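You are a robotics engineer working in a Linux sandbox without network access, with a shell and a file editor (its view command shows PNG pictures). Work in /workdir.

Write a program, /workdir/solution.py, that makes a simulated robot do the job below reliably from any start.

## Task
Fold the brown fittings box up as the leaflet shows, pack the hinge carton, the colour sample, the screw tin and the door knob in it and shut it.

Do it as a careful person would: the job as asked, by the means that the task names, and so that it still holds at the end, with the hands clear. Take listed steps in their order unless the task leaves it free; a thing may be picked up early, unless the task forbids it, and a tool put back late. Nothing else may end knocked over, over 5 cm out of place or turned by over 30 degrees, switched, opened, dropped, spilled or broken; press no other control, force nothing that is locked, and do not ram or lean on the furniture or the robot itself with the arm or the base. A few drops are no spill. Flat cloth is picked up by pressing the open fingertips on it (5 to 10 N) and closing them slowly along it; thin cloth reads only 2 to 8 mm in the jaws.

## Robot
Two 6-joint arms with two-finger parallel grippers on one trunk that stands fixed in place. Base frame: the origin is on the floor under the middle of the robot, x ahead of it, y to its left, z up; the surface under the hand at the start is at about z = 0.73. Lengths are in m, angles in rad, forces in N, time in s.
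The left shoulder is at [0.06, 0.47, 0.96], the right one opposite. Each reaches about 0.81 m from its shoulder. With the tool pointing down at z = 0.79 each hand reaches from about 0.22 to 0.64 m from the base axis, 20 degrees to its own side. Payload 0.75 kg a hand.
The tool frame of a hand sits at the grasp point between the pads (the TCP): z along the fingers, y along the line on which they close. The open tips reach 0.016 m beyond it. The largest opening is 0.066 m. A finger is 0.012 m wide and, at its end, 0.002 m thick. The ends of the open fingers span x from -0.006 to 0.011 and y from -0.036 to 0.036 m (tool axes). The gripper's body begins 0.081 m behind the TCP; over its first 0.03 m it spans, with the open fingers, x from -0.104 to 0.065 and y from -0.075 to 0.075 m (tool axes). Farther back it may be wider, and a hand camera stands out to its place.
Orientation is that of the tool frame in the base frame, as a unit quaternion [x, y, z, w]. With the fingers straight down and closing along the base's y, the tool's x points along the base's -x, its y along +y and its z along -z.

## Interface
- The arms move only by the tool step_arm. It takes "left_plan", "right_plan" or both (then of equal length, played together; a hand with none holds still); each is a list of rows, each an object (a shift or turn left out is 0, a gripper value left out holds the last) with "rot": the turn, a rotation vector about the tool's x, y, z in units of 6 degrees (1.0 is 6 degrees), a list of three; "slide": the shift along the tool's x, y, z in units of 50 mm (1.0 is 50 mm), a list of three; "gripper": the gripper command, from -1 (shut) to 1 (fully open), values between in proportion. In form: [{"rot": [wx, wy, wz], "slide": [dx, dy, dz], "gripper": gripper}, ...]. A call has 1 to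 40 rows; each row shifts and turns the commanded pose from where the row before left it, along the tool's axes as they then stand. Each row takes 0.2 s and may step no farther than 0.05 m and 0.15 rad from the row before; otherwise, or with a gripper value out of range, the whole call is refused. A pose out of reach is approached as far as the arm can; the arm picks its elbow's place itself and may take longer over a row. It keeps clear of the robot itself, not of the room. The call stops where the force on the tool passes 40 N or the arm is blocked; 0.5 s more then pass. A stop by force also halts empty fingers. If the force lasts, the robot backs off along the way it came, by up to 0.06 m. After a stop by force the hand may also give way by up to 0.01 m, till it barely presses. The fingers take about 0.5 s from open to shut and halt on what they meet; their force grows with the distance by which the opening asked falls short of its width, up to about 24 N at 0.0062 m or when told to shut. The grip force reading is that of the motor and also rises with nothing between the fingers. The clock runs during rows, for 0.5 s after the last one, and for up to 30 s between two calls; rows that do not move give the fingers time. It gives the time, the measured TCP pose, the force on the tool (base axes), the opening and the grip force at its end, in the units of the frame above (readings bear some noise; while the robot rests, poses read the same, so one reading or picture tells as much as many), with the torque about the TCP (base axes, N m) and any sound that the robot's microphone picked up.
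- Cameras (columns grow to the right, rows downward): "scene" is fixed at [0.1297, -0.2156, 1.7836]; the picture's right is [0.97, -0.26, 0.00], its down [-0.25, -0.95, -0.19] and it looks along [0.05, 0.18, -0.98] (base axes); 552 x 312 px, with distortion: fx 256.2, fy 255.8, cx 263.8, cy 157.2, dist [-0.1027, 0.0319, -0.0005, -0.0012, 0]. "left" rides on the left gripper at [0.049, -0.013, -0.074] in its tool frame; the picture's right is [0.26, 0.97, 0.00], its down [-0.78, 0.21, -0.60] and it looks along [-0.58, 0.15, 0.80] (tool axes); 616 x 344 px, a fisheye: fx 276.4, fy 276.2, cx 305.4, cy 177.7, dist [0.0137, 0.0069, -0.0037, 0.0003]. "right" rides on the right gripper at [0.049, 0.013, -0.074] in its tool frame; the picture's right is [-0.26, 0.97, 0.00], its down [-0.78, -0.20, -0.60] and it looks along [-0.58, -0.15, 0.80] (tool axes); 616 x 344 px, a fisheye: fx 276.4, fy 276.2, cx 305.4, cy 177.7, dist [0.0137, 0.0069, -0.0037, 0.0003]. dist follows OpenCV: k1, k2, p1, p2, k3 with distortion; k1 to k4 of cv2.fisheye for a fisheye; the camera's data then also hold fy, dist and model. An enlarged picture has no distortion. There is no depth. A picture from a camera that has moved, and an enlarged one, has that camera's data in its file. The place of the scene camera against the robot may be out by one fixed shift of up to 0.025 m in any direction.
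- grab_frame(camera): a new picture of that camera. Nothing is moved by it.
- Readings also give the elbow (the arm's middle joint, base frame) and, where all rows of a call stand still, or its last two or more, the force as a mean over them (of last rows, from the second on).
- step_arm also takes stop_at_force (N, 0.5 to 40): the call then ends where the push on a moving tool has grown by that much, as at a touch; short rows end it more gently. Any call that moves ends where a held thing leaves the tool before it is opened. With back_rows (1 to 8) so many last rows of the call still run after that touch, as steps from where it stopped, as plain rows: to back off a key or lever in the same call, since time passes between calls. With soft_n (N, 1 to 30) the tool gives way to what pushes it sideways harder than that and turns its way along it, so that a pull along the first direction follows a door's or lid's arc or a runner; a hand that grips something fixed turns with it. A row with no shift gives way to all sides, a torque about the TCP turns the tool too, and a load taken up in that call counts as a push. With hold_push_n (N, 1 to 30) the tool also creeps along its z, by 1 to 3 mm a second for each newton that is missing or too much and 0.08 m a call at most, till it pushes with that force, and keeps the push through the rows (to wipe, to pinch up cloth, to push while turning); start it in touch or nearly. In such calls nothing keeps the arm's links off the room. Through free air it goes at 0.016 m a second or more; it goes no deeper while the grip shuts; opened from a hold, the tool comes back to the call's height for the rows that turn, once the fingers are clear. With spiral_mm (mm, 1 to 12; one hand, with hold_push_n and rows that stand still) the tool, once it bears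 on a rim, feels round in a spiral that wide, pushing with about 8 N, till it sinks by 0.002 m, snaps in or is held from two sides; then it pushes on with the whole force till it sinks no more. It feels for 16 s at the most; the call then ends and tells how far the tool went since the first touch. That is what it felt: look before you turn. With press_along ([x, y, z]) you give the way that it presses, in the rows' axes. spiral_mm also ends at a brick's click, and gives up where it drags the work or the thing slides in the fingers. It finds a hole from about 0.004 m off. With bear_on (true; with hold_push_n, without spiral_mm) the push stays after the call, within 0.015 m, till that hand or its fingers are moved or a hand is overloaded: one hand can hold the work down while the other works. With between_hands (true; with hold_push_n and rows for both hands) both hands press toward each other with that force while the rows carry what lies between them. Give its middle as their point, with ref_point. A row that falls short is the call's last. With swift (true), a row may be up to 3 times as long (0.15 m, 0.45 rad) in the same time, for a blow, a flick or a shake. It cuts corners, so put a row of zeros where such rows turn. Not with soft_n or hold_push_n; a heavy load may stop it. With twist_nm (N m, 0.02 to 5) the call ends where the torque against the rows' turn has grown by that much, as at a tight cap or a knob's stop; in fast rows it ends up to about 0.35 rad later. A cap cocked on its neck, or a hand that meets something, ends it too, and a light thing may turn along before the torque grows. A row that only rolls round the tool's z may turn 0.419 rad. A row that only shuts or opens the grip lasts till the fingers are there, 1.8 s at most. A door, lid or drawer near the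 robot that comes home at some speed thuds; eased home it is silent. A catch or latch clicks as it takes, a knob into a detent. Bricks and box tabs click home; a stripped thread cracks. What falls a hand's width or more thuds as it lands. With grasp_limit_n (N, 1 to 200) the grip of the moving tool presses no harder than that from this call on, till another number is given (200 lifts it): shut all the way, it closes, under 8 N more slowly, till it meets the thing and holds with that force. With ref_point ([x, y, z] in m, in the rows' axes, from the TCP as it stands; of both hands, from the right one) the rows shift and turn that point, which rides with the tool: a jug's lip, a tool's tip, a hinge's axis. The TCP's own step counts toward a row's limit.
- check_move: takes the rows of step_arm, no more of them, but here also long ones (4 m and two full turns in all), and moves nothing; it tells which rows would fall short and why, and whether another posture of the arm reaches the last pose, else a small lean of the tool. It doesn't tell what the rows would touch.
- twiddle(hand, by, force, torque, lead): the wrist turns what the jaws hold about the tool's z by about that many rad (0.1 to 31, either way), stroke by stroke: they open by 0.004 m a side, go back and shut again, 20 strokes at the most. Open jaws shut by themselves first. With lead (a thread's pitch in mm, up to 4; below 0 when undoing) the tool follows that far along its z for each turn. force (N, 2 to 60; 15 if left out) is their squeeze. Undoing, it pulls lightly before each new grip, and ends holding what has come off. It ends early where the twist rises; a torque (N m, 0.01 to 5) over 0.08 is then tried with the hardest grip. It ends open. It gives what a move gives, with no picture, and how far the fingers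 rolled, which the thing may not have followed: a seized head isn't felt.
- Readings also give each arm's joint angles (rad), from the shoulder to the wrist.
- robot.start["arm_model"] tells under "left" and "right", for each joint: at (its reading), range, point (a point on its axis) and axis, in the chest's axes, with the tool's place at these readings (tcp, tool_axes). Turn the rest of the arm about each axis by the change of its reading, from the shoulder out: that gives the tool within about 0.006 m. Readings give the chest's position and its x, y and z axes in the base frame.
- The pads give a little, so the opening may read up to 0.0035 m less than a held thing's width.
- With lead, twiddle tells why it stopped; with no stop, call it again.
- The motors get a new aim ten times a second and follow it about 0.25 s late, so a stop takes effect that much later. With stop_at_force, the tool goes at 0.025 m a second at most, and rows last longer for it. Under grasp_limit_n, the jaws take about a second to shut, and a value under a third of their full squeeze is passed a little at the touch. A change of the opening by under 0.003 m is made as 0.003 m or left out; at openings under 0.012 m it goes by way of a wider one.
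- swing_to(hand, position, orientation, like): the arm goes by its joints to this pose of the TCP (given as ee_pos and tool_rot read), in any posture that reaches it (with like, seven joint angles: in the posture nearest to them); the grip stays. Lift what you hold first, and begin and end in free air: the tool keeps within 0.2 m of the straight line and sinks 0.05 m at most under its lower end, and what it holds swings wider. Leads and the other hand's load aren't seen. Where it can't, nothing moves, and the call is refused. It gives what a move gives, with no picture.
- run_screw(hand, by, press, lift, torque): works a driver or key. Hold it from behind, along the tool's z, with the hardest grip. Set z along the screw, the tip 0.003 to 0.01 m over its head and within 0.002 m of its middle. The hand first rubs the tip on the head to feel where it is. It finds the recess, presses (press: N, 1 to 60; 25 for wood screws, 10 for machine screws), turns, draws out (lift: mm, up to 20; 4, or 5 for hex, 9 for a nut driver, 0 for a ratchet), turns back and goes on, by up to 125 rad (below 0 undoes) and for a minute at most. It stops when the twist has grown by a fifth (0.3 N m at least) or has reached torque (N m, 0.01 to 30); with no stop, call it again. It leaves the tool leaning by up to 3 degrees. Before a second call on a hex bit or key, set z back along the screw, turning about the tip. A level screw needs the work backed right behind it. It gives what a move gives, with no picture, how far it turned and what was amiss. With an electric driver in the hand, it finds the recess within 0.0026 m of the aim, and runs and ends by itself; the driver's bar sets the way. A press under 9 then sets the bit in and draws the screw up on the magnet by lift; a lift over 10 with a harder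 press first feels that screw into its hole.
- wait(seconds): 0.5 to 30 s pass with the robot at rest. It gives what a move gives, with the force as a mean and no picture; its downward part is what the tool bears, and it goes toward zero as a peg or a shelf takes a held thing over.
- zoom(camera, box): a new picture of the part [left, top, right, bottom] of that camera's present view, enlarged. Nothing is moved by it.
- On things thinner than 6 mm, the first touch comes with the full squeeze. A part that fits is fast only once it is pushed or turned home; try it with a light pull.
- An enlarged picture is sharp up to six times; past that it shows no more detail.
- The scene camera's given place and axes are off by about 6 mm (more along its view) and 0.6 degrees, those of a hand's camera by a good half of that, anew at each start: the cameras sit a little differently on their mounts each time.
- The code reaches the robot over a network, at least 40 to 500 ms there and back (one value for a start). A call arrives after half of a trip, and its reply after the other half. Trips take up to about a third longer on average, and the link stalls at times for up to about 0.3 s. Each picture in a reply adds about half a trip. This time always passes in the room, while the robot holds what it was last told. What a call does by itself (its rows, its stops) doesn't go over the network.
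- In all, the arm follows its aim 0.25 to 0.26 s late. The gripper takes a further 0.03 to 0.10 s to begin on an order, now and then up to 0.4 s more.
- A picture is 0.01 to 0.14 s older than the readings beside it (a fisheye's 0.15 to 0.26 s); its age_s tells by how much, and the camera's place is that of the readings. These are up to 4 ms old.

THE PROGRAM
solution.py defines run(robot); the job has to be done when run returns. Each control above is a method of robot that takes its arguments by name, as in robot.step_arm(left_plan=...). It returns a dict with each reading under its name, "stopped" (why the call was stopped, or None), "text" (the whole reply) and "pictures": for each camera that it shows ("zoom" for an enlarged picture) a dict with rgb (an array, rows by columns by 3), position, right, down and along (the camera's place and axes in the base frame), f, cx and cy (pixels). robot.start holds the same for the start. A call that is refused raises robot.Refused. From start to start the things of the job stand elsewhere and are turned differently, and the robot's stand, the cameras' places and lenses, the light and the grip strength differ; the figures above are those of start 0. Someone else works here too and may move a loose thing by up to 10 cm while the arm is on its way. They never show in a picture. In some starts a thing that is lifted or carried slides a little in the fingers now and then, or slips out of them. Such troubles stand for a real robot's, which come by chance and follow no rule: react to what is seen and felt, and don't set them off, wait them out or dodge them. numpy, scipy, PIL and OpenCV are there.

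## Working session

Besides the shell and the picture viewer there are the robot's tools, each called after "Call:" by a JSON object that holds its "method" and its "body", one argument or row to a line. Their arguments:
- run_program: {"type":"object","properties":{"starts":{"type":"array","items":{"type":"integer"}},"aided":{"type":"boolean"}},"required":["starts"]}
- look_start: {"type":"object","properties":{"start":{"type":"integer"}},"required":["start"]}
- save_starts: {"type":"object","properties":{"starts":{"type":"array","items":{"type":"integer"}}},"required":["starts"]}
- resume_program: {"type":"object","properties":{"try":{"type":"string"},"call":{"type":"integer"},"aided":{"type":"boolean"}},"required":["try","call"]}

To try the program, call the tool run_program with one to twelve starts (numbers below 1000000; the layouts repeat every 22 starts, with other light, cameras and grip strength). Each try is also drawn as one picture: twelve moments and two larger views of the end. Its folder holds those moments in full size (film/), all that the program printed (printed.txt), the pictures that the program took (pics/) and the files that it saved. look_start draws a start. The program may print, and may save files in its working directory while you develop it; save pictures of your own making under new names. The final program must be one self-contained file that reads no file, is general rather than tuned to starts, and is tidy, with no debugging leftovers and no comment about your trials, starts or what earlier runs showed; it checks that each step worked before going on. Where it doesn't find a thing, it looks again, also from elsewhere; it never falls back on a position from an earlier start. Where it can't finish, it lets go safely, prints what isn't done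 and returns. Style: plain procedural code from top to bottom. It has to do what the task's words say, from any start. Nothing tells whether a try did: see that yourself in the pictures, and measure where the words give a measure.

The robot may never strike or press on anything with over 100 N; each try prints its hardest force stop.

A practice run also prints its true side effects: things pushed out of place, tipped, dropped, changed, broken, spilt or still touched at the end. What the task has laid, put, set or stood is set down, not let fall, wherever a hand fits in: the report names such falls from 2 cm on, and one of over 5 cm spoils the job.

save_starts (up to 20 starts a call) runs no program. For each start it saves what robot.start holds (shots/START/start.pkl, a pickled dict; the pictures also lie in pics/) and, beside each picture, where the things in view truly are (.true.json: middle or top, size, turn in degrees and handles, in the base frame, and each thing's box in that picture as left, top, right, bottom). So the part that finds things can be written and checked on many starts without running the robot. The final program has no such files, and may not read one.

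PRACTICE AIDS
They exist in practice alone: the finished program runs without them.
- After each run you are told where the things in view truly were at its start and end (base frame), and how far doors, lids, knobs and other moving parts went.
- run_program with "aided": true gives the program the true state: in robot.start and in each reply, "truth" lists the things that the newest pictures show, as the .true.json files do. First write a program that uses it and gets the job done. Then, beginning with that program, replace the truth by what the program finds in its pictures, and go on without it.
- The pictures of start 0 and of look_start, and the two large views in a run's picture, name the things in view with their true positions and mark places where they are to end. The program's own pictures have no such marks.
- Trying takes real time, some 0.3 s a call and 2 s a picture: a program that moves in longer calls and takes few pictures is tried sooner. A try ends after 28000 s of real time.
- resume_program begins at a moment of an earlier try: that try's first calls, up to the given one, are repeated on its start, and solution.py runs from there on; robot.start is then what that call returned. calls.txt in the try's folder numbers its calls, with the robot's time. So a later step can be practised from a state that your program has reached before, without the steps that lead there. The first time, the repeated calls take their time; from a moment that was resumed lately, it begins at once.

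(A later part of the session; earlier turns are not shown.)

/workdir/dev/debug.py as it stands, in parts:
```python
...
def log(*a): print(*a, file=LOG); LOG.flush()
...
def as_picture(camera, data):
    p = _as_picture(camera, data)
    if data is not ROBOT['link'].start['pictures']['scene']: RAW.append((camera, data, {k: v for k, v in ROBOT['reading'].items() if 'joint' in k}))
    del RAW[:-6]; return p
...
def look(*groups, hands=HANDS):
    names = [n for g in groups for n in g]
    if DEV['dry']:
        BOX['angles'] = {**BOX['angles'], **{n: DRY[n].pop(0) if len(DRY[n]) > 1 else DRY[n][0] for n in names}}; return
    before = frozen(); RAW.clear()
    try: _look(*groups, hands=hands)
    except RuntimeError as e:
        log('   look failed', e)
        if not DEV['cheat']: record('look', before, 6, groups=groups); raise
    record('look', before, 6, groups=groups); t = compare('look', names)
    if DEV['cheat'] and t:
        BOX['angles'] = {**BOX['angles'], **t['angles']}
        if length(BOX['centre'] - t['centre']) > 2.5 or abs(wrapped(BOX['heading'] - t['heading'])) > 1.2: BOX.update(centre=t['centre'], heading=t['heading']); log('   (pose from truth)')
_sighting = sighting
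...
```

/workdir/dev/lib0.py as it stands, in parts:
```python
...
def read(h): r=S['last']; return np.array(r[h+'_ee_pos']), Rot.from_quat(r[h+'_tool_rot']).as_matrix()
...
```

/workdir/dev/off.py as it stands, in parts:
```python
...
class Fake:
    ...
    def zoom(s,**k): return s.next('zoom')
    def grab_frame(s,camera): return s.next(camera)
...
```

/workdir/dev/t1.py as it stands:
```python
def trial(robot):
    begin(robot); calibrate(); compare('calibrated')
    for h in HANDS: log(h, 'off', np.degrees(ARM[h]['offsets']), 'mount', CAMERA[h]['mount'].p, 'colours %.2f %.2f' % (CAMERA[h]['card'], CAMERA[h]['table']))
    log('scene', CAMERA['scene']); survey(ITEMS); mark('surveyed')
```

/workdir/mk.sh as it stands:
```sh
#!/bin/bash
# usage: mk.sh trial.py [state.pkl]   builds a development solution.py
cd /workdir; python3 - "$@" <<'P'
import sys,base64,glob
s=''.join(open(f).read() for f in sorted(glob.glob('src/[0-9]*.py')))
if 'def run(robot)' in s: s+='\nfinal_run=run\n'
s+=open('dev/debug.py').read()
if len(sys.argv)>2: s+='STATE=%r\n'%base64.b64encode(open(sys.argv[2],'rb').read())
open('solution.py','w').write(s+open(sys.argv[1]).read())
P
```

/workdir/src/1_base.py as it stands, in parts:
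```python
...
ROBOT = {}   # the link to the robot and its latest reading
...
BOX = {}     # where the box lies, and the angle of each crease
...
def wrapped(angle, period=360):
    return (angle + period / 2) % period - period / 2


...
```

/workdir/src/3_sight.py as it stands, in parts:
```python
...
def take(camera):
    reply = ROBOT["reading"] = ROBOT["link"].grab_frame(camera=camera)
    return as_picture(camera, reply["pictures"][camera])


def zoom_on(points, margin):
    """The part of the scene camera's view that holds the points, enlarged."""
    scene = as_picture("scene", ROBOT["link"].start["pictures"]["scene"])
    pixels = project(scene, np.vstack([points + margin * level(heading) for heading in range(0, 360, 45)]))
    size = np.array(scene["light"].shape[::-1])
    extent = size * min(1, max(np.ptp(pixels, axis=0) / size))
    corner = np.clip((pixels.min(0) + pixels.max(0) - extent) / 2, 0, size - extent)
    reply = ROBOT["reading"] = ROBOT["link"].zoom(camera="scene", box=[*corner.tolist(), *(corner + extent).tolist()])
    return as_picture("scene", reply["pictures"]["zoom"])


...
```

```bash
cd /workdir && cat dev/ops.py
```

```text
UP=np.array([0,0,1.]); EU=np.array([1.,0,0]); EV=np.array([0,1.,0])
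def role(h): return 1 if h==S['F'] else -1
def other(h): return HANDS[h=='left']
def upright(h,pitch,yaw=0):
    """fingers close along u; wrist leans to the hand's own end of the blank"""
    return spin(UP,yaw*role(h),ori(lean(0,-pitch*role(h)),(0,role(h),0)))
def natural(h,p,tilt=None):
    d=(p-shoulder(h))*[1,1,0]; r=np.linalg.norm(d); d/=r
    if tilt is None: tilt=np.clip(np.degrees(np.arcsin(np.clip((r-0.54)/0.216,0,1))),0,50)
    return frame(d*sin(tilt)-UP*cos(tilt),-d)
def rest(h): return at((-20,role(h)*(235 if h==S['F'] else 235),150),upright(h,15),w=66)
def rise(h,z=110):
    p,R=aim(h); return p+UP*max(0,z/1000+0.73-p[2]-R[2,2]*0.016),R,None
def over(wp,dz): return wp[0]+UP*dz/1000,wp[1],wp[2]
def hold(h,u,v,tilt=35,force=10):
    R=ori(lean(10,-tilt*role(h)),(0,role(h),0)); wp=at((u,v,2.6+6*sin(tilt+15)),R,w=0)
    go({h:[rise(h),over(wp,100),over(wp,10)]},free=True); go({h:[wp]},v=4,press={h:(0,0,-2)}); go(press={h:(0,0,-force)},still=1); rep('hold',h)
def leave(h,home=True):
    go({h:[over((*aim(h),None),10),rise(h)]+([rest(h)] if home else [])},press={h:(0,0,0)})
def drag(centre,yaw):
    F,L=S['F'],other(S['F']); spots={F:(0,60,0),L:(0,-215,0)}
    O0,A0=S['O'],S['A']; centre=np.array(centre)+0.008*unit(centre-O0[:2]); a=(yaw-np.degrees(np.arctan2(A0[0,1],-A0[1,1]))+180)%360-180
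    def place(h,t,dz=0):
        p=O0+(np.append(centre,0.73)-O0)*t+turn(UP,a*t)@A0@np.array(spots[h])/1000; R=natural(h,p)
        return p+UP*(2.6+dz+6*np.hypot(*R[:2,2]))/1000-R[:,2]*0.016,R,0
    go({h:[rise(h),place(h,0,100),place(h,0,10)] for h in HANDS},free=True); go({h:[place(h,0)] for h in HANDS},v=4)
    go(press={h:(0,0,-9) for h in HANDS},still=1)
    n=int(max(np.linalg.norm(place(h,1)[0]-place(h,0)[0]) for h in HANDS)/0.008)+2
    go({h:[place(h,t) for t in np.linspace(0,1,n)[1:]] for h in HANDS},still=1)
    set_box(centre,yaw)
    for h in HANDS: rep('dragged',h)
    go(press={h:(0,0,-3) for h in HANDS},still=1); go(press={h:(0,0,0) for h in HANDS})
    for h in HANDS: rep('eased',h)
    go({h:[place(h,1,10),place(h,1,110),rest(h)] for h in HANDS},free=True)
def within(h,wp,most=0.58):
    p,R,w=wp; tip=p+R[:,2]*0.016; d=tip-R[:,2]*0.216-shoulder(h); over=np.linalg.norm(d)-most
    if over>0: R=turn(np.cross(d,UP),np.degrees(over/0.216))@R
    return tip-R[:,2]*0.016,R,w
def squeeze(h): return S['last'].get(h+'_grasp_force',9)
def see(tag,cams=('scene',)):
    T=look(tag,cams); rebox(T); S.setdefault('ang',{}).update({k:t['now'] for k,t in T.items() if 'now' in t}); return T
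def pinch(h,crease,n,L,R0,bent,d=10.5,top=56,rho=-1.9,push=21,f=13):
    """one bite: the inner fingertip holds the parent panel d behind the crease; the outer one carries the flap's edge"""
    d=min(d,62.7-L*cos(bent)); n=np.array(n,float); axis=np.cross(UP,n); x=6*np.sign(-R0[2,0]) if abs(R0[2,0])>0.03 else 0
    def P(a,w,cmd=None,z=0): return at(np.array(crease)+n*(d+2)+UP*(3+z),spin(axis,a,R0),finger(R0,n,w+4,x),w if cmd is None else cmd)
    def show(t): log('  ',t,'w %.1f f %.1f'%(width(h),squeeze(h)),(S['A'].T@S['last'][h+'_wrist_force']).round(),'d %.1f'%((B(pose(h)[0]+pose(h)[1]@finger(R0,n,width(h),x)/1000)-crease)@n))
    def rolled(a0,a,w0,w1,cmd,z=0): return [P(a0+(a-a0)*t,w0+(w1-w0)*t,cmd,z) for t in np.linspace(0,1,int(abs(a-a0)/6)+2)[1:]]
    reach=L*cos(bent)+d; w0=min(66,reach+6); a=min(0,rho+bent/3)
    if np.linalg.norm(aim(h)[0]-P(a,w0)[0])>0.04: go({h:[rise(h),P(a,w0,z=100)]})
    go({h:[P(a,w0,z=15),P(a,w0,z=6)]},still=1,grasp_limit_n=f); settle(h); go({h:[P(a,w0)]},v=3); go({h:[P(a,w0)]},press={h:-UP*push},still=1)
    if bent<36:
        go({h:[P(a,reach,reach-7)]},still=3); w=width(h); show('shut')
        go({h:rolled(a,20,w,w-1,w-8)},w=3.1); show('roll'); go({h:rolled(20,top,w-1,w-2,w-8)},w=3.1,press={h:-UP*(push-4)}); show('roll'); squeeze(h)>2 and wait(6); w=width(h)
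        go({h:[P(top,w),P(top,min(66,w+12))]},g=5,press={h:-UP*14}); w=S['w'][h]
        go({h:[P(top,w,z=5)]+rolled(top,0,w,w,w,8)+[P(0,66,z=20)]},w=6.1,press={h:(0,0,0)})
    else:
        go({h:[P(a,reach),P(a,d+2)]},g=4,still=1,grasp_limit_n=200); show('closed')
        go({h:rolled(0,min(52,top),d+2,d-2,d-2)},w=3.1,press={h:-UP*(push-4)}); wait(12); show('over')
        go({h:rolled(min(52,top),10,d-2,d+4,d+4)+[P(5,45)]},g=6,press={h:-UP*14}); go({h:[P(5,45,z=8),P(5,45,z=70)]},press={h:(0,0,0)})
def fold(names,h,crease,n,L,R0,enough=55,**kw):
    for i in range(7):
        bent=sum(S.get('ang',{}).get(k,0) for k in names) if not S.get('dry') else (0,20,45,69)[i]
        if bent>enough: return
        if np.linalg.norm(W(np.array(crease)-np.array(n)*60)[0])<0.226 and not S.get('dry'): leave(h); drag((0.392,0.04),180); see('dragged')
        pinch(h,crease,n,L,R0,bent,rho=(-1.9,-1.3,-2.6)[i%3],**kw); see(names[0],('scene',h))
    raise RuntimeError('no fold')
def side(s,h,pitch=8): return fold(['left side' if s>0 else 'right side'],h,(s*91.5,role(h)*55,0),(-s,0,0),51,upright(h,pitch,5*s))
def ear(s,h,top=152,r=36,z=38):
    """grasps the ear at hand h's end of side s and turns it about its crease"""
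    e=role(h); C=np.array([s*91.5,e*83.3,z])
    def P(a,w,dz=0,out=0): return within(h,at(C+np.array([-s*sin(a)*r+s*out,e*cos(a)*r,dz]),spin(UP,s*e*a,R0),w=w))
    R0=upright(h,0); q=posture(h,P(0,0))
    for a in range(0,top+1,8): q=ik(h,*P(a,0)[:2],q)
    if abs(q[5])>2.95: R0=spin(UP,180,R0)
    go({h:[rise(h)]+rolling(h,P(-15,46,70))+[P(-15,46)]},w=8.4,grasp_limit_n=200); settle(h)
    go({h:[P(-15,0)]},g=9,still=2); log('   ear w %.1f'%width(h))
    go({h:[P(a,0) for a in np.linspace(-15,top,22)[1:]]},w=8.4); rep('ear',h); wait(10)
    go({h:[P(a,0) for a in np.linspace(top,90,10)[1:]]+[P(90,30),P(90,30,70)]},w=8.4,g=10); report('ear %d'%s); return see('ear',(h,other(h)))
def posture(h,wp):
    q=ik(h,*wp[:2],np.zeros(6))
    if q[4]<0: q=q*[1,1,1,1,-1,1]+[0,0,0,np.pi,0,np.pi]
    return (q+np.pi)%(2*np.pi)-np.pi
def rolling(h,wp,z=110):
    """way to wp along which the joints move evenly"""
    a=rise(h,z); q0=ik(h,*a[:2],S['q'][h]); q1=posture(h,wp); out=[]; n=int(max(np.abs(q1-q0).max()/0.13,np.linalg.norm(wp[0]-a[0])/0.035))+1
    for t in np.linspace(0,1,n+1)[1:]:
        p,R=fk(h,q0+(q1-q0)*t); p[2]=a[0][2]+(wp[0][2]-a[0][2])*t; out.append((p,R,wp[2]))
    return out
def across(h,tilt,pitch=0):
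    """fingers close along v; tilt leans the wrist toward the front"""
    return spin(EU,-tilt,ori(lean(pitch,0),(-1,0,0)))
def inner_point(a,b,s):
    return np.array([0,86.6,1.3])+sum(l*np.array([0,cos(t),sin(t)]) for l,t in ((51,a),(6.8,a+b/2),(s,a+b)))
def lift_front(h,b0=66):
    P=lambda a,b,w,s=31: at(inner_point(a,b,s),across(h,90-a-b),w=w)
    go({h:[rise(h),P(0,b0,40,100),P(0,b0,40)]},grasp_limit_n=200); go({h:[P(0,b0,0)]},still=3); log('   grip %.1f'%width(h))
    go({h:[P(75*t,b0+(42-b0)*t,0) for t in np.linspace(0,1,11)[1:]]}); look('lifted',(h,other(h)))
    go({h:[P(75-40*t,42+(b0-42)*t,0) for t in np.linspace(0,1,6)[1:]]+[P(35,b0,30),P(35,b0,30,80)]},g=10); return see('front',(h,other(h)))
def jaws(h,lo,up,cmd=None,u=0,pitch=0):
    d=np.subtract(up,lo); w=np.hypot(*d); m=np.add(up,lo)/2
    return at((u,*m),across(h,np.degrees(np.arctan2(d[1],-d[0])),pitch),w=w if cmd is None else cmd)
def roll_over(h):
    J=lambda *a,**k: jaws(h,*a,**k); cams=('scene',)
    def show(t): log('   w %.1f f %.0f'%(width(h),squeeze(h))); rep(t,h); look(t,cams)
    go({h:[over(J((193,19),(170,52)),70),J((193,19),(170,52))]})
    go({h:[J((163,23),(140,56)),J((138,33),(115,66)),J((94,33),(69,66))]},v=8,still=1); show('a')
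    go({h:[J((89,25),(52,50))]},v=5,w=4,still=1); show('b')
    go({h:[J((88.5,19),(50,32)),J((88.5,17),(55,20))]},v=5,w=4,still=1); show('c')
    go({h:[J((88.5,21),(68,25))]},v=4,w=4,still=1); show('d')
    go({h:[J((88.5,22),(77.5,24))]},v=4,w=4,g=4,still=3); show('e')
    go({h:[J((88.5,20),(78.5,20),0)]},v=4,w=4,g=4,still=3); show('e')
    go(press={h:(0,0,-15)},still=3); show('f')
    go({h:[(*aim(h),13)]},press={h:(0,0,0)},still=2,g=5); show('light')
    go({h:[(*aim(h),40)]},still=2,g=5); go({h:[rise(h)]}); show('open')
def sweep(s,h,bent=70,t=12):
    """pushes side s over and down with the outer finger, far enough for it to spring back to upright"""
    R=upright(h,10); ref=finger(R,(s,0,0),50)
    P=lambda d,z: within(h,at((s*(91.5-d),role(h)*35,z),R,ref,50)); d0=-51*cos(bent)-10; z0=min(36,51*sin(bent)-12)
    go({h:[rise(h),P(d0,90),P(d0,z0)]},grasp_limit_n=200); go({h:[P(0,40),P(20,38),P(31,31),P(37,25)]},v=8)
    N=np.array([-s*0.4,0,-0.92])
    for f in (4,9,13,16,19,22,25,28):
        go({h:[P(39,22)]},press={h:N*f},still=2); p=B(pose(h)[0]+pose(h)[1]@ref/1000); a=180-np.degrees(np.arctan2(p[2]-2.8,91.5-s*p[0])); log('   press',f,round(a,1)); look('swept',(other(h),))
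        if S.get('dry') or a>147: break
    go(press={h:N*f*0.55}); wait(t); look('swept',(other(h),))
    go({h:[P(33,30),P(18,40),P(-5,50),P(-10,90)]},v=12,press={h:(0,0,0)}); see('side',(other(h),))
def slope(a): return np.array([0,-cos(a),sin(a)])
def lid_point(a,b,s,c=0,f=0): return np.array([0,-86.6,1.3])+51*slope(a)+s*slope(a+b)+f*slope(a+b+c)
def tilted(p,t): c=np.array([0,87.9,0]); return c+turn(EU,-t)@(np.array(p)-c)
def front_grip(h,t,w,dz=0): return at(tilted((0,83.2,16+dz),t),across(h,t),w=w)
def flap_grip(h,a,b,c,w,f=20,t=0,off=0): return within(h,at(tilted(lid_point(a,b,163,c,f),t),across(h,a+b+c+t+off-90),w=w))
def ang(k): return S['ang'].get(k,0) if not S.get('dry') else {"back wall":32,"lid":0}.get(k,0)
def back_up(F,L,t=18):
    go({F:[rise(F),front_grip(F,0,34,70),front_grip(F,0,34)]},grasp_limit_n=200); go({F:[front_grip(F,0,0)]},g=6,still=2); log('   wall %.1f'%width(F))
    G=lambda w,f=20: flap_grip(L,-3,-2,0,w,f,t,10)
    go({L:[rise(L)]+rolling(L,over(G(60,80),40))})
    go({F:[front_grip(F,x,0) for x in np.linspace(0,t,7)[1:]]},w=3); see('tilted',(L,))
    go({L:[G(60,80),G(60)]}); go({L:[G(0)]},g=10,still=2); log('   flap %.1f'%width(L))
    n=np.linspace(0,1,13)[1:]
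    go({F:[front_grip(F,t*(1-x),0) for x in n],L:[flap_grip(L,-3+33*x,-2*(1-x),0,0,20,t*(1-x),10*(1-x)) for x in n]},v=60); look('30',(F,))
    go({L:[flap_grip(L,a,0,0,0) for a in np.linspace(30,90,13)[1:]]}); wait(8); look('90',('scene',))
    go({L:[flap_grip(L,a,0,0,0) for a in np.linspace(90,52,8)[1:]]+[flap_grip(L,52,0,0,40),flap_grip(L,52,0,0,40,90)]},g=10); see('back',('scene',L))
def wing(s,h,top=158,t=32):
    cone=15
    a,b=ang('back wall'),ang('lid'); es=slope(a+b); en=slope(a+b+90); C=lid_point(a,b,124)+s*87*EU
    def P(x,w,back=0):
        out=s*EU*cos(x)+en*sin(x); z=-(es*cos(cone)+out*sin(cone))
        return at(C+t*out-z*back,ori(z,out*flip),w=w)
    best=[]
    for flip in (1,-1):
        q=posture(h,P(0,0)); worst=abs(q[5])
        for x in range(0,top+1,8): q=ik(h,*P(x,0)[:2],q); worst=max(worst,abs(q[5]))
        best.append((worst,flip))
    flip=min(best)[1]
    go({h:rolling(h,P(0,50,70))+[P(0,50)]},w=8.4); go({h:[P(0,0)]},g=9,still=2); log('   wing %.1f'%width(h))
    go({h:[P(x,0) for x in np.linspace(0,top,22)[1:]]},w=8.4); rep('wing',h); wait(10); look('turned',('scene',))
    go({h:[P(x,0) for x in np.linspace(top,88,10)[1:]]+[P(88,26),P(88,26,100)]},w=8.4,g=10); report('wing %d'%s); see('wing',('scene',h))
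def flap(h,top=105,low=28):
    a,b=ang('back wall'),ang('lid'); G=lambda a,c,w,f=24: flap_grip(h,a,b,c,w,f)
    go({h:rolling(h,G(a,0,50,110))+[G(a,-6,50)]},w=8.4); go({h:[G(a,-6,0)]},g=9,still=2); log('   flap %.1f'%width(h))
    go({h:[G(a+(low-b-a)*x,top*x,0) for x in np.linspace(0,1,15)[1:]]},w=7); rep('flap',h); wait(10); look('turned',('scene',))
    go({h:[G(low-b+(a+b-low)*x,top+(62-top)*x,0) for x in np.linspace(0,1,8)[1:]]+[G(a,62,30),G(a,62,30,80)]},w=7,g=10); see('flap',('scene',h))

def carry_box(F,centre,yaw):
    go({F:[front_grip(F,0,0,1)]}); set_box(centre,yaw); go({F:[front_grip(F,0,0,1),front_grip(F,0,0)]},v=8,w=2); settle(F); go({F:[front_grip(F,0,0,-3)]},press={F:(0,0,-8)}); see('moved')
def stretch(h,wp): return np.linalg.norm(wp[0]-wp[1][:,2]*0.2-shoulder(h))
def pack(h,t,size,spot,force):
    p=np.array(t['centre']); best=[]
    for yaw in ([t['yaw'],t['yaw']+180] if size[0]!=size[1] else np.degrees(np.arctan2(*(p-shoulder(h))[1::-1]))+np.array([0,180])):
        x=np.array([cos(yaw),sin(yaw),0])
        for tilt in range(-40,41,5):
            z=-UP*cos(tilt)+x*sin(tilt); R=frame(z,x); tip=np.array([p[0],p[1],0.73+0.004+0.006*abs(sin(tilt))])
            for sv in (1,-1):
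                R1=ori(-UP*cos(tilt)+sv*EV*sin(tilt),sv*EV); a=(tip-z*0.016,R,size[1]+20); b=at((*spot,2.6+4.5+6*abs(sin(tilt))),R1)
                best.append((abs(tilt)/50+sum(max(0,abs(posture(h,w)[5])-2.6)*10+100*max(0,stretch(h,w)-0.57) for w in (a,b)),len(best),a,b))
    _,_,a,b=min(best); a=(a[0],a[1],min(66,a[2])); hi=200
    go({h:[rise(h,hi)]+rolling(h,within(h,over(a,hi)),hi)+[within(h,over(a,40))]},w=8.4,v=40,grasp_limit_n=force); go({h:[over(a,8)]}); settle(h); go({h:[a]},v=4)
    go(grip={h:0},still=6); w=width(h); log('   item %.1f'%w); a=(a[0],a[1],0)
    go({h:[within(h,over(a,hi))]}); log('   lifted %.1f'%width(h),S['last'][h+'_wrist_force'])
    go({h:rolling(h,within(h,over(b,hi)),hi)+[over(b,70),over(b,10)]},w=8.4,v=40); settle(h); go({h:[b]},v=4,press={h:(0,0,-2)}); rep('put',h)
    go({h:[(*aim(h),w+10)]},g=5,still=1,press={h:(0,0,0)}); go({h:[over((*aim(h),None),70),within(h,rise(h,hi))]}); report('pack')
def poke(h,p,n,pitch,w=40):
    """open fingertips, side by side along u, touch a face with the outward normal n at p"""
    R=upright(h,pitch); return at(np.array(p)+np.array(n)*6*abs((S['A'].T@R[:,0])@n),R,w=w)
def on_lid(L,a,b,s,tilt,w,gap=0):
    R=across(L,-tilt); return at(lid_point(a,b,s)+slope(a+b-90)*(1.3+gap),R,finger(R,(0,1,1),w+2),w)
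def astride(L,b,s=45):
    up=lid_point(90,b,s)+slope(b)*1.3; d=up[1:]-(-88,34); return on_lid(L,90,b,s,np.degrees(np.arctan2(d[1],d[0])),np.hypot(*d)-3)
def shut(F,L):
    a=ang('back wall')+ang('lid') if not S.get('dry') else 33; n=np.linspace(0,1,12)[1:]
    stop=poke(F,(0,88,30),EV,40)
    go({F:[rise(F)]+rolling(F,over(poke(F,(0,110,30),EV,40),100))+[poke(F,(0,110,30),EV,40),stop]},w=8.4,grasp_limit_n=200)
    go({L:[rise(L,220)]+rolling(L,over(on_lid(L,a,0,250,78,20,25),60),220)+[on_lid(L,a,0,230,78,20,25),on_lid(L,a,0,140,78,20,15)]},w=8.4); report('ready')
    go({L:[on_lid(L,a+(90-a)*x,0,140-100*x,78-18*x,20+34*x) for x in n]}); report('up'); see('up',('scene',))
    go({L:[on_lid(L,90,66*x,40+5*x,60-18*x,54) for x in n]+[astride(L,66)]}); report('68'); see('68',('scene',F)); mark('68')
def tuck(F,L):
    def J(b,c,a,f): return jaws(F,(lid_point(90,b,163,c,f)+slope(b+c)*1.3)[1:],(lid_point(90,b,163-a)+slope(b)*1.3)[1:])
    go({F:[poke(F,(0,150,40),EV,40),poke(F,(0,160,130),EV,40)]}); wp=over(J(69,45,24,39),45)
    go({F:rolling(F,(wp[0]+S['A'][:,1]*0.04,*wp[1:]),150)+[wp]},w=8.4); go({F:[J(69,45,24,39)]},v=8,still=1); look('on',('scene',))
    go({F:[J(69,c,a,f) for c,a,f in ((60,24,35),(70,24,31),(80,24,28),(90,23,25),(100,23,23),(108,22,22),(116,22,22))]},v=8,g=4,still=2); log('  w %.1f f %.1f'%(width(F),squeeze(F))); look('pushed',('scene',F))
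    go({F:[J(b,114,22,22) for b in (73,76,80)]},v=6); report('in'); look('in',('scene',F))
    go({L:[astride(L,80)]},v=6,press={L:(0,0,-2)}); wp=aim(F)
    go({F:[(wp[0]-wp[1][:,2]*0.02,wp[1],None),(wp[0]-wp[1][:,2]*0.07,wp[1],None)]},v=8); look('left',('scene',F))
    go({L:[astride(L,b) for b in (85,90)]},v=4); go(press={L:(0,0,-9)},still=2); look('pressed',('scene',F)); wait(12)
    go({L:[over((*aim(L),None),60)]+rolling(L,rest(L))},press={L:(0,0,0)}); see('shut',('scene',F)); wait(20); see('later',('scene',F))
```

```bash
cd /workdir && for f in 10 11 12 13 14 15; do echo "## e$f"; cat dev/e$f.py; echo; done; cat dev/off.py; cat /tmp/r.py; cat lg.sh m.py
```

```text
## e10
def run(robot):
    restore(robot); F,L='left','right'
    see('')
    go({F:[rise(F),rest(F)]}); hold(L,0,-115,force=20); see('held',(L,))
    sweep(1,F,t=12); sweep(-1,F,t=12); mark('swept')
    ear(1,F); ear(-1,F); mark('fears')
    go({F:[rise(F)]+rolling(F,rest(F))}); leave(L); hold(F,0,110,force=20); see('held',(F,))
    ear(1,L); ear(-1,L); mark('ears')
    go({L:[rise(L)]+rolling(L,rest(L))}); leave(F,False)
    fold(['inner wall','wall top'],F,(0,144.4,0),(0,-1,0),49,across(F,0,8),d=10,top=46,enough=35); mark('inner')
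    go({F:[rise(F),over(at((0,170,110),across(F,10)),0)]}); hold(L,0,-105,force=20); see('held',(L,))
    lift_front(F,S['ang']['inner wall']+S['ang']['wall top'] if not S.get('dry') else 45); mark('lifted')
    roll_over(F); mark('rolled')

## e11
def run(robot):
    restore(robot); h,L='left','right'; see('')
    J=lambda *a,**k: jaws(h,*a,u=35,pitch=-10,**k)
    def show(t): log('   w %.1f f %.0f'%(width(h),squeeze(h))); rep(t,h); look(t,('scene',))
    go({h:[over(J((213,19),(190,52)),70),J((213,19),(190,52))]},grasp_limit_n=200)
    go({h:[J((163,23),(140,56)),J((138,33),(115,66)),J((94,33),(69,66))]},v=8,still=1); show('a')
    go({h:[J((89,25),(52,50))]},v=5,w=4,still=1); show('b')
    go({h:[J((88.5,19),(50,32)),J((88.5,15),(50,18))]},v=5,w=4,still=1); show('c')
    go({h:[J((88.5,12),(42,16)),J((88.5,10),(42,11))]},v=4,w=4,still=1); show('c')
    go({h:[J((88.5,12),(68,13))]},v=4,w=4,still=1); show('d')
    go({h:[J((88.5,12),(78.5,12),0)]},v=4,w=4,g=4,still=3); show('e')
    go(press={h:(0,0,-10)},still=3); show('f')
    go(grip={h:0},still=3,grasp_limit_n=6,press={h:(0,0,-5)}); show('light')
    R=ori(lean(25,33),(0,-1,0)); wp=at((-60,84,58),R,w=0)
    go({L:[over((*aim(L),None),10),rise(L,120),over(wp,60),over(wp,12)]},press={L:(0,0,0)}); settle(L); go({L:[wp]},v=4); mark('top')
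    for f in (5,10,16,22,28):
        go(press={L:(0,0,-f)},still=2); rep('top',L); show('p%d'%f)
    go({L:[over(wp,60),rest(L)]},press={L:(0,0,0)})
    go({h:[(*aim(h),40)]},still=2,g=5,press={h:(0,0,0)}); go({h:[rise(h)]}); show('open'); mark('rolled')

## e12
def run(robot):
    restore(robot); F,L='left','right'; see('')
    back_up(F,L); mark('back')
    wing(1,L); wing(-1,L); mark('wings'); flap(L); mark('flap')

## e13
def run(robot):
    restore(robot); F,L='left','right'; T=see('')
    if S.get('dry'): T=things(robot.start)
    go({L:[within(L,rise(L,200))]}); carry_box(F,(0.39,0.03),184)
    wing(1,L); wing(-1,L); mark('wings'); flap(L); mark('flap')
    go({F:[front_grip(F,0,30),front_grip(F,0,30,90)]},g=6,press={F:(0,0,0)}); go({F:[rest(F)]})
    pack(L,T['hinge carton'],(82,46),(36,-27),10); pack(L,T['colour sample'],(66,44),(-36,-33),10); go({L:rolling(L,over(rest(L),100))})
    pack(F,T['screw tin'],(43,43),(-36,35),12); pack(F,T['door knob'],(30,30),(36,42),12); see('packed',('scene',F)); mark('packed')
    shut(F,L); tuck(F,L); mark('shut')

## e14
def run(robot):
    restore(robot); F,L='left','right'; T=see('')
    shut(F,L); tuck(F,L); mark('shut')

## e15
def plough(s,h,o,H=15,roll=4,w=66,vp=55):
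    R=ori(lean(max(s,0)*12,-33*role(o)),(0,role(o),0)); wp=within(o,at((-s*55,vp-30,2.6+6*sin(35)),R,w=0))
    R0=spin(EV,s*roll,upright(h,13 if s>0 else 8)); ref=finger(R0,(s,0,0),w,x=6*np.sign(-R0[2,0]))
    P=lambda a,out=0,dz=0,w=w: at((s*(91.5+51*cos(a)+1.3*sin(a)+out),vp,51*sin(a)+dz),R0,ref*[1,w/66,1],w)
    go({o:[rise(o),over(wp,100),over(wp,10)],h:[rise(h),P(0,6,100),P(0,6,8)]}); settle(h)
    go({o:[wp],h:[P(0,6)]},v=4,press={o:(0,0,-2),h:(0,0,-3)}); go(press={o:(0,0,-25)},still=1); rep('hold',o); rep('down',h,ref)
    go({h:[P(0)]},v=3,still=1); rep('touch',h,ref)
    for f in (H/2,H): go(press={h:(-s*f,0,-3)},still=1); rep('push',h,ref)
    for a,f in ((6,H),(12,H),(20,H*0.9),(30,H*0.7),(45,H*0.4)):
        go({h:[P(a)]},v=4,press={h:(-s*f,0,-f*sin(a)*0.5)}); rep('a%d'%a,h,ref); look('',('scene',))
    go({h:[P(45,-10,0,50),P(45,-36,0,25)]},v=8,press={h:(0,0,0)}); look('',('scene',)); report('plough')
    go({h:[P(45,-10,10),P(45,0,70)]}); go({o:[over(wp,10),rise(o)]},press={o:(0,0,0)}); see('after')
    go({x:[rest(x)] for x in HANDS})
def run(robot):
    restore(robot); F,L='left','right'; see('')
    plough(1,F,L); plough(-1,F,L); mark('ploughed')

"""offline helpers"""
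import sys,os,pickle,json,glob; os.chdir('/tmp'); sys.path[:0]=['/workdir']
import solution as m; from solution import *
class Fake:
    def __init__(s,start): s.start=start; s.queue=[]
    def next(s,key):
        c,d,r=s.queue.pop(0); return dict(r,pictures={key:d})
    def zoom(s,**k): return s.next('zoom')
    def grab_frame(s,camera): return s.next(camera)
def shot(k):
    s=pickle.load(open(f'/workdir/shots/{k}/start.pkl','rb')); s['truth']=json.load(open(f'/workdir/shots/{k}/pics/000_scene.true.json'))['things']; DEV['truth'].clear(); note(s); return s
def load(f):
    r=pickle.load(open(f,'rb')); st=load_state(r['state'])
    r['pics']=[(c,dict(d,rgb=cv2.imdecode(np.frombuffer(d['rgb'],np.uint8),1)),q) for c,d,q in r['pics']]
    ROBOT.update(link=Fake({'pictures':{'scene':dict(st['scene'],rgb=np.zeros((312,552,3),np.uint8))}}),reading=r['pics'][0][2],clicks=0); ROBOT['link'].queue=list(r['pics']); return r
def pictures(r):
    out=[]
    for c,d,q in r['pics']: ROBOT['reading']=q; out.append(m._as_picture(c,d))
    return out
def drawn(p,box=None,fx=1.0):
    im=cv2.resize(np.clip(p['colour'],0,255).astype(np.uint8)[:,:,::-1],None,fx=fx,fy=fx,interpolation=cv2.INTER_CUBIC)
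    if box:
        e=visible_edges(p,box,NAMES)
        if len(e['point']):
            s,b,h=edge_strength(p,e,1)
            for (x,y),fr,st,hi in zip(e['pixel'],e['free'],s.max(1),h.any(1)):
                cv2.circle(im,(int((x+.5)*fx),int((y+.5)*fx)),1,(160,160,160) if hi else (0,0,255) if st<0.35 else (0,255,0) if fr else (255,255,0),-1)
    return im
def sheet(ims,cols,out='/workdir/view/a.png'):
    H,W=max(i.shape[0] for i in ims),max(i.shape[1] for i in ims); ims=[cv2.copyMakeBorder(i,0,H-i.shape[0],0,W-i.shape[1],0) for i in ims]
    while len(ims)%cols: ims.append(ims[0]*0)
    cv2.imwrite(out,np.vstack([np.hstack(ims[i:i+cols]) for i in range(0,len(ims),cols)]))
import sys; sys.path.insert(0,'/workdir/dev'); from off import *
DEV['dry']=True
for k in range(22):
    s=shot(k); begin(Fake(s)); t=true_box(); BOX.update(t,angles=dict.fromkeys(NAMES[1:],0.)); m.stand_aside(); report('aside'); out=[]; Q=[]
    for view in CALIBRATION_VIEWS:
        poses = {hand: calibration_pose(hand, *view) for hand in HANDS}; out.append('/'.join('%.0f'%awkwardness(h,p) for h,p in poses.items()))
        poses = {hand: pose for hand, pose in poses.items() if awkwardness(hand, pose) < 1}
        if poses: m.move({hand: route(hand, pose, 80) for hand, pose in poses.items()}, still=2)
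        if k==99: print(DEV["rows"],round(DEV["min"]["ltable"]),view,*[np.degrees(ARM[h]['q']).round() for h in HANDS])
    m.stand_aside(); report('%d %s'%(k,' '.join(out)))
print(''.join(l for l in open('log.txt') if 'aside {}' not in l))
#!/bin/bash
cd /workdir; date +%H:%M; grep -v -e settle $(ls -d runs/*|tail -1)/log.txt | sed -E "s/ (${1:-zzz})=-?[0-9.]+//g" | cut -c1-170
import sys,glob,os
from tools import *
run=sorted(glob.glob('runs/*'))[-1] if not os.path.isdir('runs/'+sys.argv[1]) else 'runs/'+sys.argv[1]
a=[x for x in sys.argv[1:] if not os.path.isdir('runs/'+x)]
f=sorted(glob.glob(run+'/pics/*.png'),key=lambda s:int(os.path.basename(s).split('_')[0])); f=[x for x in f if not os.path.basename(x).startswith('000')]
f=eval('f['+a[0]+']'); cols=int(a[1]) if len(a)>1 else 3; fx=float(a[2]) if len(a)>2 else 0.9
mont(f,'view/a.png',cols,fx); print(run,len(f))
```

```bash
cd /workdir && python3 - <<'P'
s=open('src/3_sight.py').read()
s=s.replace('''    reply = ROBOT["reading"] = ROBOT["link"].grab_frame(camera=camera)
    return as_picture(camera, reply["pictures"][camera])''','''    return as_picture(camera, ROBOT["link"].grab_frame(camera=camera)["pictures"][camera])''')
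s=s.replace('''    reply = ROBOT["reading"] = ROBOT["link"].zoom(''','''    reply = ROBOT["link"].zoom(''')
open('src/3_sight.py','w').write(s)
s=open('dev/off.py').read()
s=s.replace("c,d,r=s.queue.pop(0); return dict(r,pictures={key:d})","c,d,r=s.queue.pop(0); ROBOT['reading']=r; return dict(r,pictures={key:d})")
open('dev/off.py','w').write(s)
s=open('dev/debug.py').read()
s=s.replace("t['centre']) > 2.5 or abs(wrapped(BOX['heading'] - t['heading'])) > 1.2","t['centre']) > 10 or abs(wrapped(BOX['heading'] - t['heading'])) > 2.5")
open('dev/debug.py','w').write(s)
P
./mk.sh dev/t1.py; cat > lg.sh <<'E'
#!/bin/bash
# usage: lg.sh [number of runs] [grep -v pattern]
cd /workdir; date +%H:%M; for d in $(ls -d runs/*|tail -${1:-1}); do echo "## $d"; grep -v -E "${2:-zzzz}" $d/log.txt | cut -c1-190; done
E
```

```text
(no output)
```

Call:
{"method": "run_program", "body": {
  "starts": [11,12,14,21],
  "aided": true
}}

```text
start 11: the program ran to its end; ended at 66 s after 36 calls; force stops 0; side effects: none; picture: runs/059_start11/film.png
truly, at the start (base frame, m): brown fittings box middle [0.319, -0.029, 0.731], turned 179.0 degrees; hinge carton middle [0.384, -0.436, 0.741], turned -152.0 degrees; brown fittings box inside top [0.319, -0.031, 0.733], turned 179.0 degrees; colour sample middle [0.27, -0.468, 0.739], turned 53.0 degrees; screw tin middle [0.638, 0.087, 0.74], turned -122.0 degrees; door knob middle [0.301, 0.352, 0.741], turned -16.0 degrees; brown fittings box front wall middle [0.32, 0.083, 0.731], turned to -0.0 degrees (shut 90.0, open 0.0); brown fittings box wall top middle [0.32, 0.112, 0.731], turned to -0.0 degrees (shut 90.0, open 0.0); brown fittings box inner wall middle [0.321, 0.14, 0.731], turned to -0.0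 degrees (shut 90.0, open 0.0); brown fittings box left front ear middle [0.437, 0.082, 0.731], turned to -0.0 degrees (shut 90.0, open 0.0); brown fittings box left lid wing middle [0.423, -0.253, 0.731], turned to 0.0 degrees (shut 90.0, open 0.0); brown fittings box left side middle [0.436, -0.031, 0.731], turned to 0.0 degrees (shut 90.0, open 0.0); brown fittings box lid middle [0.316, -0.249, 0.731], turned to 0.0 degrees (shut 90.0, open 0.0); brown fittings box right front ear middle [0.203, 0.084, 0.731], turned to -0.0 degrees (shut 90.0, open 0.0); brown fittings box left back ear middle [0.434, -0.142, 0.731], turned to 0.0 degrees (shut 90.0, open 0.0); brown fittings box back wall middle [0.317, -0.142, 0.731], turned to -0.0 degrees (shut 90.0, open 0.0)
truly, at the end (base frame, m): brown fittings box middle [0.319, -0.029, 0.731], turned 179.0 degrees; hinge carton middle [0.384, -0.436, 0.741], turned -152.0 degrees; brown fittings box inside top [0.319, -0.031, 0.733], turned 179.0 degrees; colour sample middle [0.27, -0.468, 0.739], turned 53.0 degrees; screw tin middle [0.638, 0.087, 0.74], turned -122.0 degrees; door knob middle [0.301, 0.352, 0.741], turned -16.0 degrees; brown fittings box right back ear middle [0.2, -0.14, 0.731], turned to 0.0 degrees (shut 90.0, open 0.0); brown fittings box right lid wing middle [0.209, -0.251, 0.731], turned to 0.0 degrees (shut 90.0, open 0.0); brown fittings box right front ear middle [0.203, 0.084, 0.731], turned to -0.0 degrees (shut 90.0, open 0.0); brown fittings box right side middle [0.201, -0.028, 0.731], turned to -0.0 degrees (shut 90.0, open 0.0); brown fittings box lid middle [0.316, -0.249, 0.731], turned to 0.0 degrees (shut 90.0, open 0.0); brown fittings box back wall middle [0.317, -0.142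, 0.731], turned to -0.0 degrees (shut 90.0, open 0.0); brown fittings box inner wall middle [0.321, 0.14, 0.731], turned to -0.0 degrees (shut 90.0, open 0.0); brown fittings box wall top middle [0.32, 0.112, 0.731], turned to -0.0 degrees (shut 90.0, open 0.0); brown fittings box front wall middle [0.32, 0.083, 0.731], turned to -0.0 degrees (shut 90.0, open 0.0); brown fittings box lid flap middle [0.315, -0.351, 0.731], turned to 0.0 degrees (shut 90.0, open 0.0)
truly, parts that move: brown fittings box front wall turns from 90 (shut) to 0 (open) degrees: -0 at the start, -0 to -0 on the way, -0 at the end; brown fittings box wall top turns from 90 (shut) to 0 (open) degrees: -0 at the start, -0 to -0 on the way, -0 at the end; brown fittings box inner wall turns from 90 (shut) to 0 (open) degrees: -0 at the start, -0 to -0 on the way, -0 at the end; brown fittings box left front ear turns from 90 (shut) to 0 (open) degrees: -0 at the start, -0 to -0 on the way, -0 at the end; brown fittings box left lid wing turns from 90 (shut) to 0 (open) degrees: 0 at the start, 0 to 0 on the way, 0 at the end; brown fittings box left side turns from 90 (shut) to 0 (open) degrees: 0 at the start, 0 to 0 on the way, 0 at the end; brown fittings box lid turns from 90 (shut) to 0 (open) degrees: 0 at the start, 0 to 0 on the way, 0 at the end; brown fittings box right front ear turns from 90 (shut) to 0 (open) degrees: -0 at the start, -0 to -0 on the way, -0 at the end

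start 12: the program ran to its end; ended at 65 s after 32 calls; force stops 0; side effects: none; picture: runs/059_start12/film.png
truly, at the start (base frame, m): brown fittings box middle [0.429, -0.101, 0.731], turned 149.0 degrees; hinge carton middle [0.587, -0.526, 0.741], turned -83.0 degrees; brown fittings box inside top [0.428, -0.102, 0.733], turned 149.0 degrees; colour sample middle [0.411, -0.476, 0.739], turned -148.0 degrees; screw tin middle [0.41, 0.239, 0.74], turned -109.0 degrees; door knob middle [0.564, 0.251, 0.741], turned 51.0 degrees; brown fittings box right front ear middle [0.388, 0.056, 0.731], turned to -0.0 degrees (shut 90.0, open 0.0); brown fittings box right side middle [0.329, -0.039, 0.731], turned to 0.0 degrees (shut 90.0, open 0.0); brown fittings box back wall middle [0.37, -0.196, 0.731], turned to -0.0 degrees (shut 90.0, open 0.0); brown fittings box lid middle [0.314, -0.288, 0.731], turned to 0.0 degrees (shut 90.0, open 0.0); brown fittings box left lid wing middle [0.404, -0.346, 0.731], turned to 0.0 degrees (shut 90.0, open 0.0); brown fittings box left back ear middle [0.47, -0.257, 0.731], turned to 0.0 degrees (shut 90.0, open 0.0); brown fittings box front wall middle [0.487, -0.005, 0.731], turned to -0.0 degrees (shut 90.0, open 0.0); brown fittings box wall top middle [0.502, 0.02, 0.731], turned to -0.0 degrees (shut 90.0, open 0.0); brown fittings box right lid wing middle [0.222, -0.235, 0.731], turned to 0.0 degrees (shut 90.0, open 0.0); brown fittings box right back ear middle [0.271, -0.135, 0.731], turned to 0.0 degrees (shut 90.0, open 0.0)
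truly, at the end (base frame, m): brown fittings box middle [0.429, -0.101, 0.731], turned 149.0 degrees; hinge carton middle [0.587, -0.526, 0.741], turned -83.0 degrees; brown fittings box inside top [0.428, -0.102, 0.733], turned 149.0 degrees; colour sample middle [0.411, -0.476, 0.739], turned -148.0 degrees; screw tin middle [0.41, 0.239, 0.74], turned -109.0 degrees; door knob middle [0.564, 0.251, 0.741], turned 51.0 degrees; brown fittings box right lid wing middle [0.222, -0.235, 0.731], turned to 0.0 degrees (shut 90.0, open 0.0); brown fittings box right back ear middle [0.271, -0.135, 0.731], turned to 0.0 degrees (shut 90.0, open 0.0); brown fittings box lid middle [0.314, -0.288, 0.731], turned to 0.0 degrees (shut 90.0, open 0.0); brown fittings box lid flap middle [0.261, -0.375, 0.731], turned to 0.0 degrees (shut 90.0, open 0.0); brown fittings box back wall middle [0.37, -0.196, 0.731], turned to -0.0 degrees (shut 90.0, open 0.0); brown fittings box right side middle [0.329, -0.039, 0.731], turned to 0.0 degrees (shut 90.0, open 0.0); brown fittings box right front ear middle [0.388, 0.056, 0.731], turned to -0.0 degrees (shut 90.0, open 0.0)
truly, parts that move: brown fittings box right front ear turns from 90 (shut) to 0 (open) degrees: -0 at the start, -0 to -0 on the way, -0 at the end; brown fittings box right side turns from 90 (shut) to 0 (open) degrees: 0 at the start, 0 to 0 on the way, 0 at the end; brown fittings box back wall turns from 90 (shut) to 0 (open) degrees: -0 at the start, -0 to -0 on the way, -0 at the end; brown fittings box lid turns from 90 (shut) to 0 (open) degrees: 0 at the start, 0 to 0 on the way, 0 at the end; brown fittings box left lid wing turns from 90 (shut) to 0 (open) degrees: 0 at the start, 0 to 0 on the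 way, 0 at the end; brown fittings box left back ear turns from 90 (shut) to 0 (open) degrees: 0 at the start, 0 to 0 on the way, 0 at the end; brown fittings box front wall turns from 90 (shut) to 0 (open) degrees: -0 at the start, -0 to -0 on the way, -0 at the end; brown fittings box wall top turns from 90 (shut) to 0 (open) degrees: -0 at the start, -0 to -0 on the way, -0 at the end

start 14: the program ran to its end; ended at 69 s after 32 calls; force stops 0; side effects: none; picture: runs/059_start14/film.png
truly, at the start (base frame, m): brown fittings box middle [0.472, -0.04, 0.731], turned 8.0 degrees; hinge carton middle [0.4, -0.347, 0.741], turned -176.0 degrees; brown fittings box inside top [0.472, -0.038, 0.733], turned 8.0 degrees; colour sample middle [0.408, -0.491, 0.739], turned -162.0 degrees; screw tin middle [0.644, 0.297, 0.74], turned 150.0 degrees; door knob middle [0.441, 0.34, 0.741], turned -84.0 degrees; brown fittings box left front ear middle [0.372, -0.168, 0.731], turned to -0.0 degrees (shut 90.0, open 0.0); brown fittings box wall top middle [0.492, -0.18, 0.731], turned to -0.0 degrees (shut 90.0, open 0.0); brown fittings box inner wall middle [0.496, -0.208, 0.731], turned to -0.0 degrees (shut 90.0, open 0.0); brown fittings box front wall middle [0.488, -0.151, 0.731], turned to -0.0 degrees (shut 90.0, open 0.0); brown fittings box left side middle [0.356, -0.056, 0.731], turned to 0.0 degrees (shut 90.0, open 0.0); brown fittings box left lid wing middle [0.335, 0.165, 0.731], turned to 0.0 degrees (shut 90.0, open 0.0); brown fittings box left back ear middle [0.341, 0.054, 0.731], turned to 0.0 degrees (shut 90.0, open 0.0); brown fittings box lid middle [0.442, 0.177, 0.731], turned to 0.0 degrees (shut 90.0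, open 0.0); brown fittings box back wall middle [0.457, 0.071, 0.731], turned to -0.0 degrees (shut 90.0, open 0.0); brown fittings box lid flap middle [0.427, 0.279, 0.731], turned to 0.0 degrees (shut 90.0, open 0.0)
truly, at the end (base frame, m): brown fittings box middle [0.472, -0.04, 0.731], turned 8.0 degrees; hinge carton middle [0.4, -0.347, 0.741], turned -176.0 degrees; brown fittings box inside top [0.472, -0.038, 0.733], turned 8.0 degrees; colour sample middle [0.408, -0.491, 0.739], turned -162.0 degrees; screw tin middle [0.644, 0.297, 0.74], turned 150.0 degrees; door knob middle [0.441, 0.34, 0.741], turned -84.0 degrees; brown fittings box left lid wing middle [0.335, 0.165, 0.731], turned to 0.0 degrees (shut 90.0, open 0.0); brown fittings box left front ear middle [0.372, -0.168, 0.731], turned to -0.0 degrees (shut 90.0, open 0.0); brown fittings box left back ear middle [0.341, 0.054, 0.731], turned to 0.0 degrees (shut 90.0, open 0.0); brown fittings box left side middle [0.356, -0.056, 0.731], turned to 0.0 degrees (shut 90.0, open 0.0)
truly, parts that move: brown fittings box left front ear turns from 90 (shut) to 0 (open) degrees: -0 at the start, -0 to -0 on the way, -0 at the end; brown fittings box wall top turns from 90 (shut) to 0 (open) degrees: -0 at the start, -0 to -0 on the way, -0 at the end; brown fittings box inner wall turns from 90 (shut) to 0 (open) degrees: -0 at the start, -0 to -0 on the way, -0 at the end; brown fittings box front wall turns from 90 (shut) to 0 (open) degrees: -0 at the start, -0 to -0 on the way, -0 at the end; brown fittings box left side turns from 90 (shut) to 0 (open) degrees: 0 at the start, 0 to 0 on the way, 0 at the end; brown fittings box left lid wing turns from 90 (shut) to 0 (open) degrees: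 0 at the start, 0 to 0 on the way, 0 at the end; brown fittings box left back ear turns from 90 (shut) to 0 (open) degrees: 0 at the start, 0 to 0 on the way, 0 at the end; brown fittings box lid turns from 90 (shut) to 0 (open) degrees: 0 at the start, 0 to 0 on the way, 0 at the end

start 21: the program ran to its end; ended at 63 s after 33 calls; force stops 0; side effects: none; picture: runs/059_start21/film.png
truly, at the start (base frame, m): brown fittings box middle [0.427, -0.13, 0.731], turned 11.0 degrees; hinge carton middle [0.299, -0.424, 0.741], turned 60.0 degrees; brown fittings box inside top [0.427, -0.128, 0.733], turned 11.0 degrees; colour sample middle [0.492, -0.596, 0.739], turned 87.0 degrees; screw tin middle [0.382, 0.292, 0.74], turned -176.0 degrees; door knob middle [0.24, 0.009, 0.741], turned 127.0 degrees; brown fittings box left back ear middle [0.291, -0.042, 0.731], turned to 0.0 degrees (shut 90.0, open 0.0); brown fittings box left lid wing middle [0.28, 0.068, 0.731], turned to 0.0 degrees (shut 90.0, open 0.0); brown fittings box back wall middle [0.405, -0.019, 0.731], turned to -0.0 degrees (shut 90.0, open 0.0); brown fittings box lid middle [0.385, 0.086, 0.731], turned to 0.0 degrees (shut 90.0, open 0.0); brown fittings box left side middle [0.312, -0.152, 0.731], turned to 0.0 degrees (shut 90.0, open 0.0); brown fittings box lid flap middle [0.365, 0.186, 0.731], turned to 0.0 degrees (shut 90.0, open 0.0); brown fittings box left front ear middle [0.334, -0.262, 0.731], turned to -0.0 degrees (shut 90.0, open 0.0); brown fittings box right back ear middle [0.52, 0.002, 0.731], turned to 0.0 degrees (shut 90.0, open 0.0); brown fittings box right lid wing middle [0.489, 0.109, 0.731], turned to 0.0 degrees (shut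 90.0, open 0.0); brown fittings box inner wall middle [0.459, -0.296, 0.731], turned to -0.0 degrees (shut 90.0, open 0.0)
truly, at the end (base frame, m): brown fittings box middle [0.427, -0.13, 0.731], turned 11.0 degrees; hinge carton middle [0.299, -0.424, 0.741], turned 60.0 degrees; brown fittings box inside top [0.427, -0.128, 0.733], turned 11.0 degrees; colour sample middle [0.492, -0.596, 0.739], turned 87.0 degrees; screw tin middle [0.382, 0.292, 0.74], turned -176.0 degrees; door knob middle [0.24, 0.009, 0.741], turned 127.0 degrees; brown fittings box left side middle [0.312, -0.152, 0.731], turned to 0.0 degrees (shut 90.0, open 0.0); brown fittings box left lid wing middle [0.28, 0.068, 0.731], turned to 0.0 degrees (shut 90.0, open 0.0); brown fittings box left back ear middle [0.291, -0.042, 0.731], turned to 0.0 degrees (shut 90.0, open 0.0); brown fittings box left front ear middle [0.334, -0.262, 0.731], turned to -0.0 degrees (shut 90.0, open 0.0); brown fittings box lid flap middle [0.365, 0.186, 0.731], turned to 0.0 degrees (shut 90.0, open 0.0); brown fittings box lid middle [0.385, 0.086, 0.731], turned to 0.0 degrees (shut 90.0, open 0.0)
truly, parts that move: brown fittings box left back ear turns from 90 (shut) to 0 (open) degrees: 0 at the start, 0 to 0 on the way, 0 at the end; brown fittings box left lid wing turns from 90 (shut) to 0 (open) degrees: 0 at the start, 0 to 0 on the way, 0 at the end; brown fittings box back wall turns from 90 (shut) to 0 (open) degrees: -0 at the start, -0 to -0 on the way, -0 at the end; brown fittings box lid turns from 90 (shut) to 0 (open) degrees: 0 at the start, 0 to 0 on the way, 0 at the end; brown fittings box left side turns from 90 (shut) to 0 (open) degrees: 0 at the start, 0 to 0 on the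 way, 0 at the end; brown fittings box lid flap turns from 90 (shut) to 0 (open) degrees: 0 at the start, 0 to 0 on the way, 0 at the end; brown fittings box left front ear turns from 90 (shut) to 0 (open) degrees: -0 at the start, -0 to -0 on the way, -0 at the end; brown fittings box right back ear turns from 90 (shut) to 0 (open) degrees: 0 at the start, 0 to 0 on the way, 0 at the end
```

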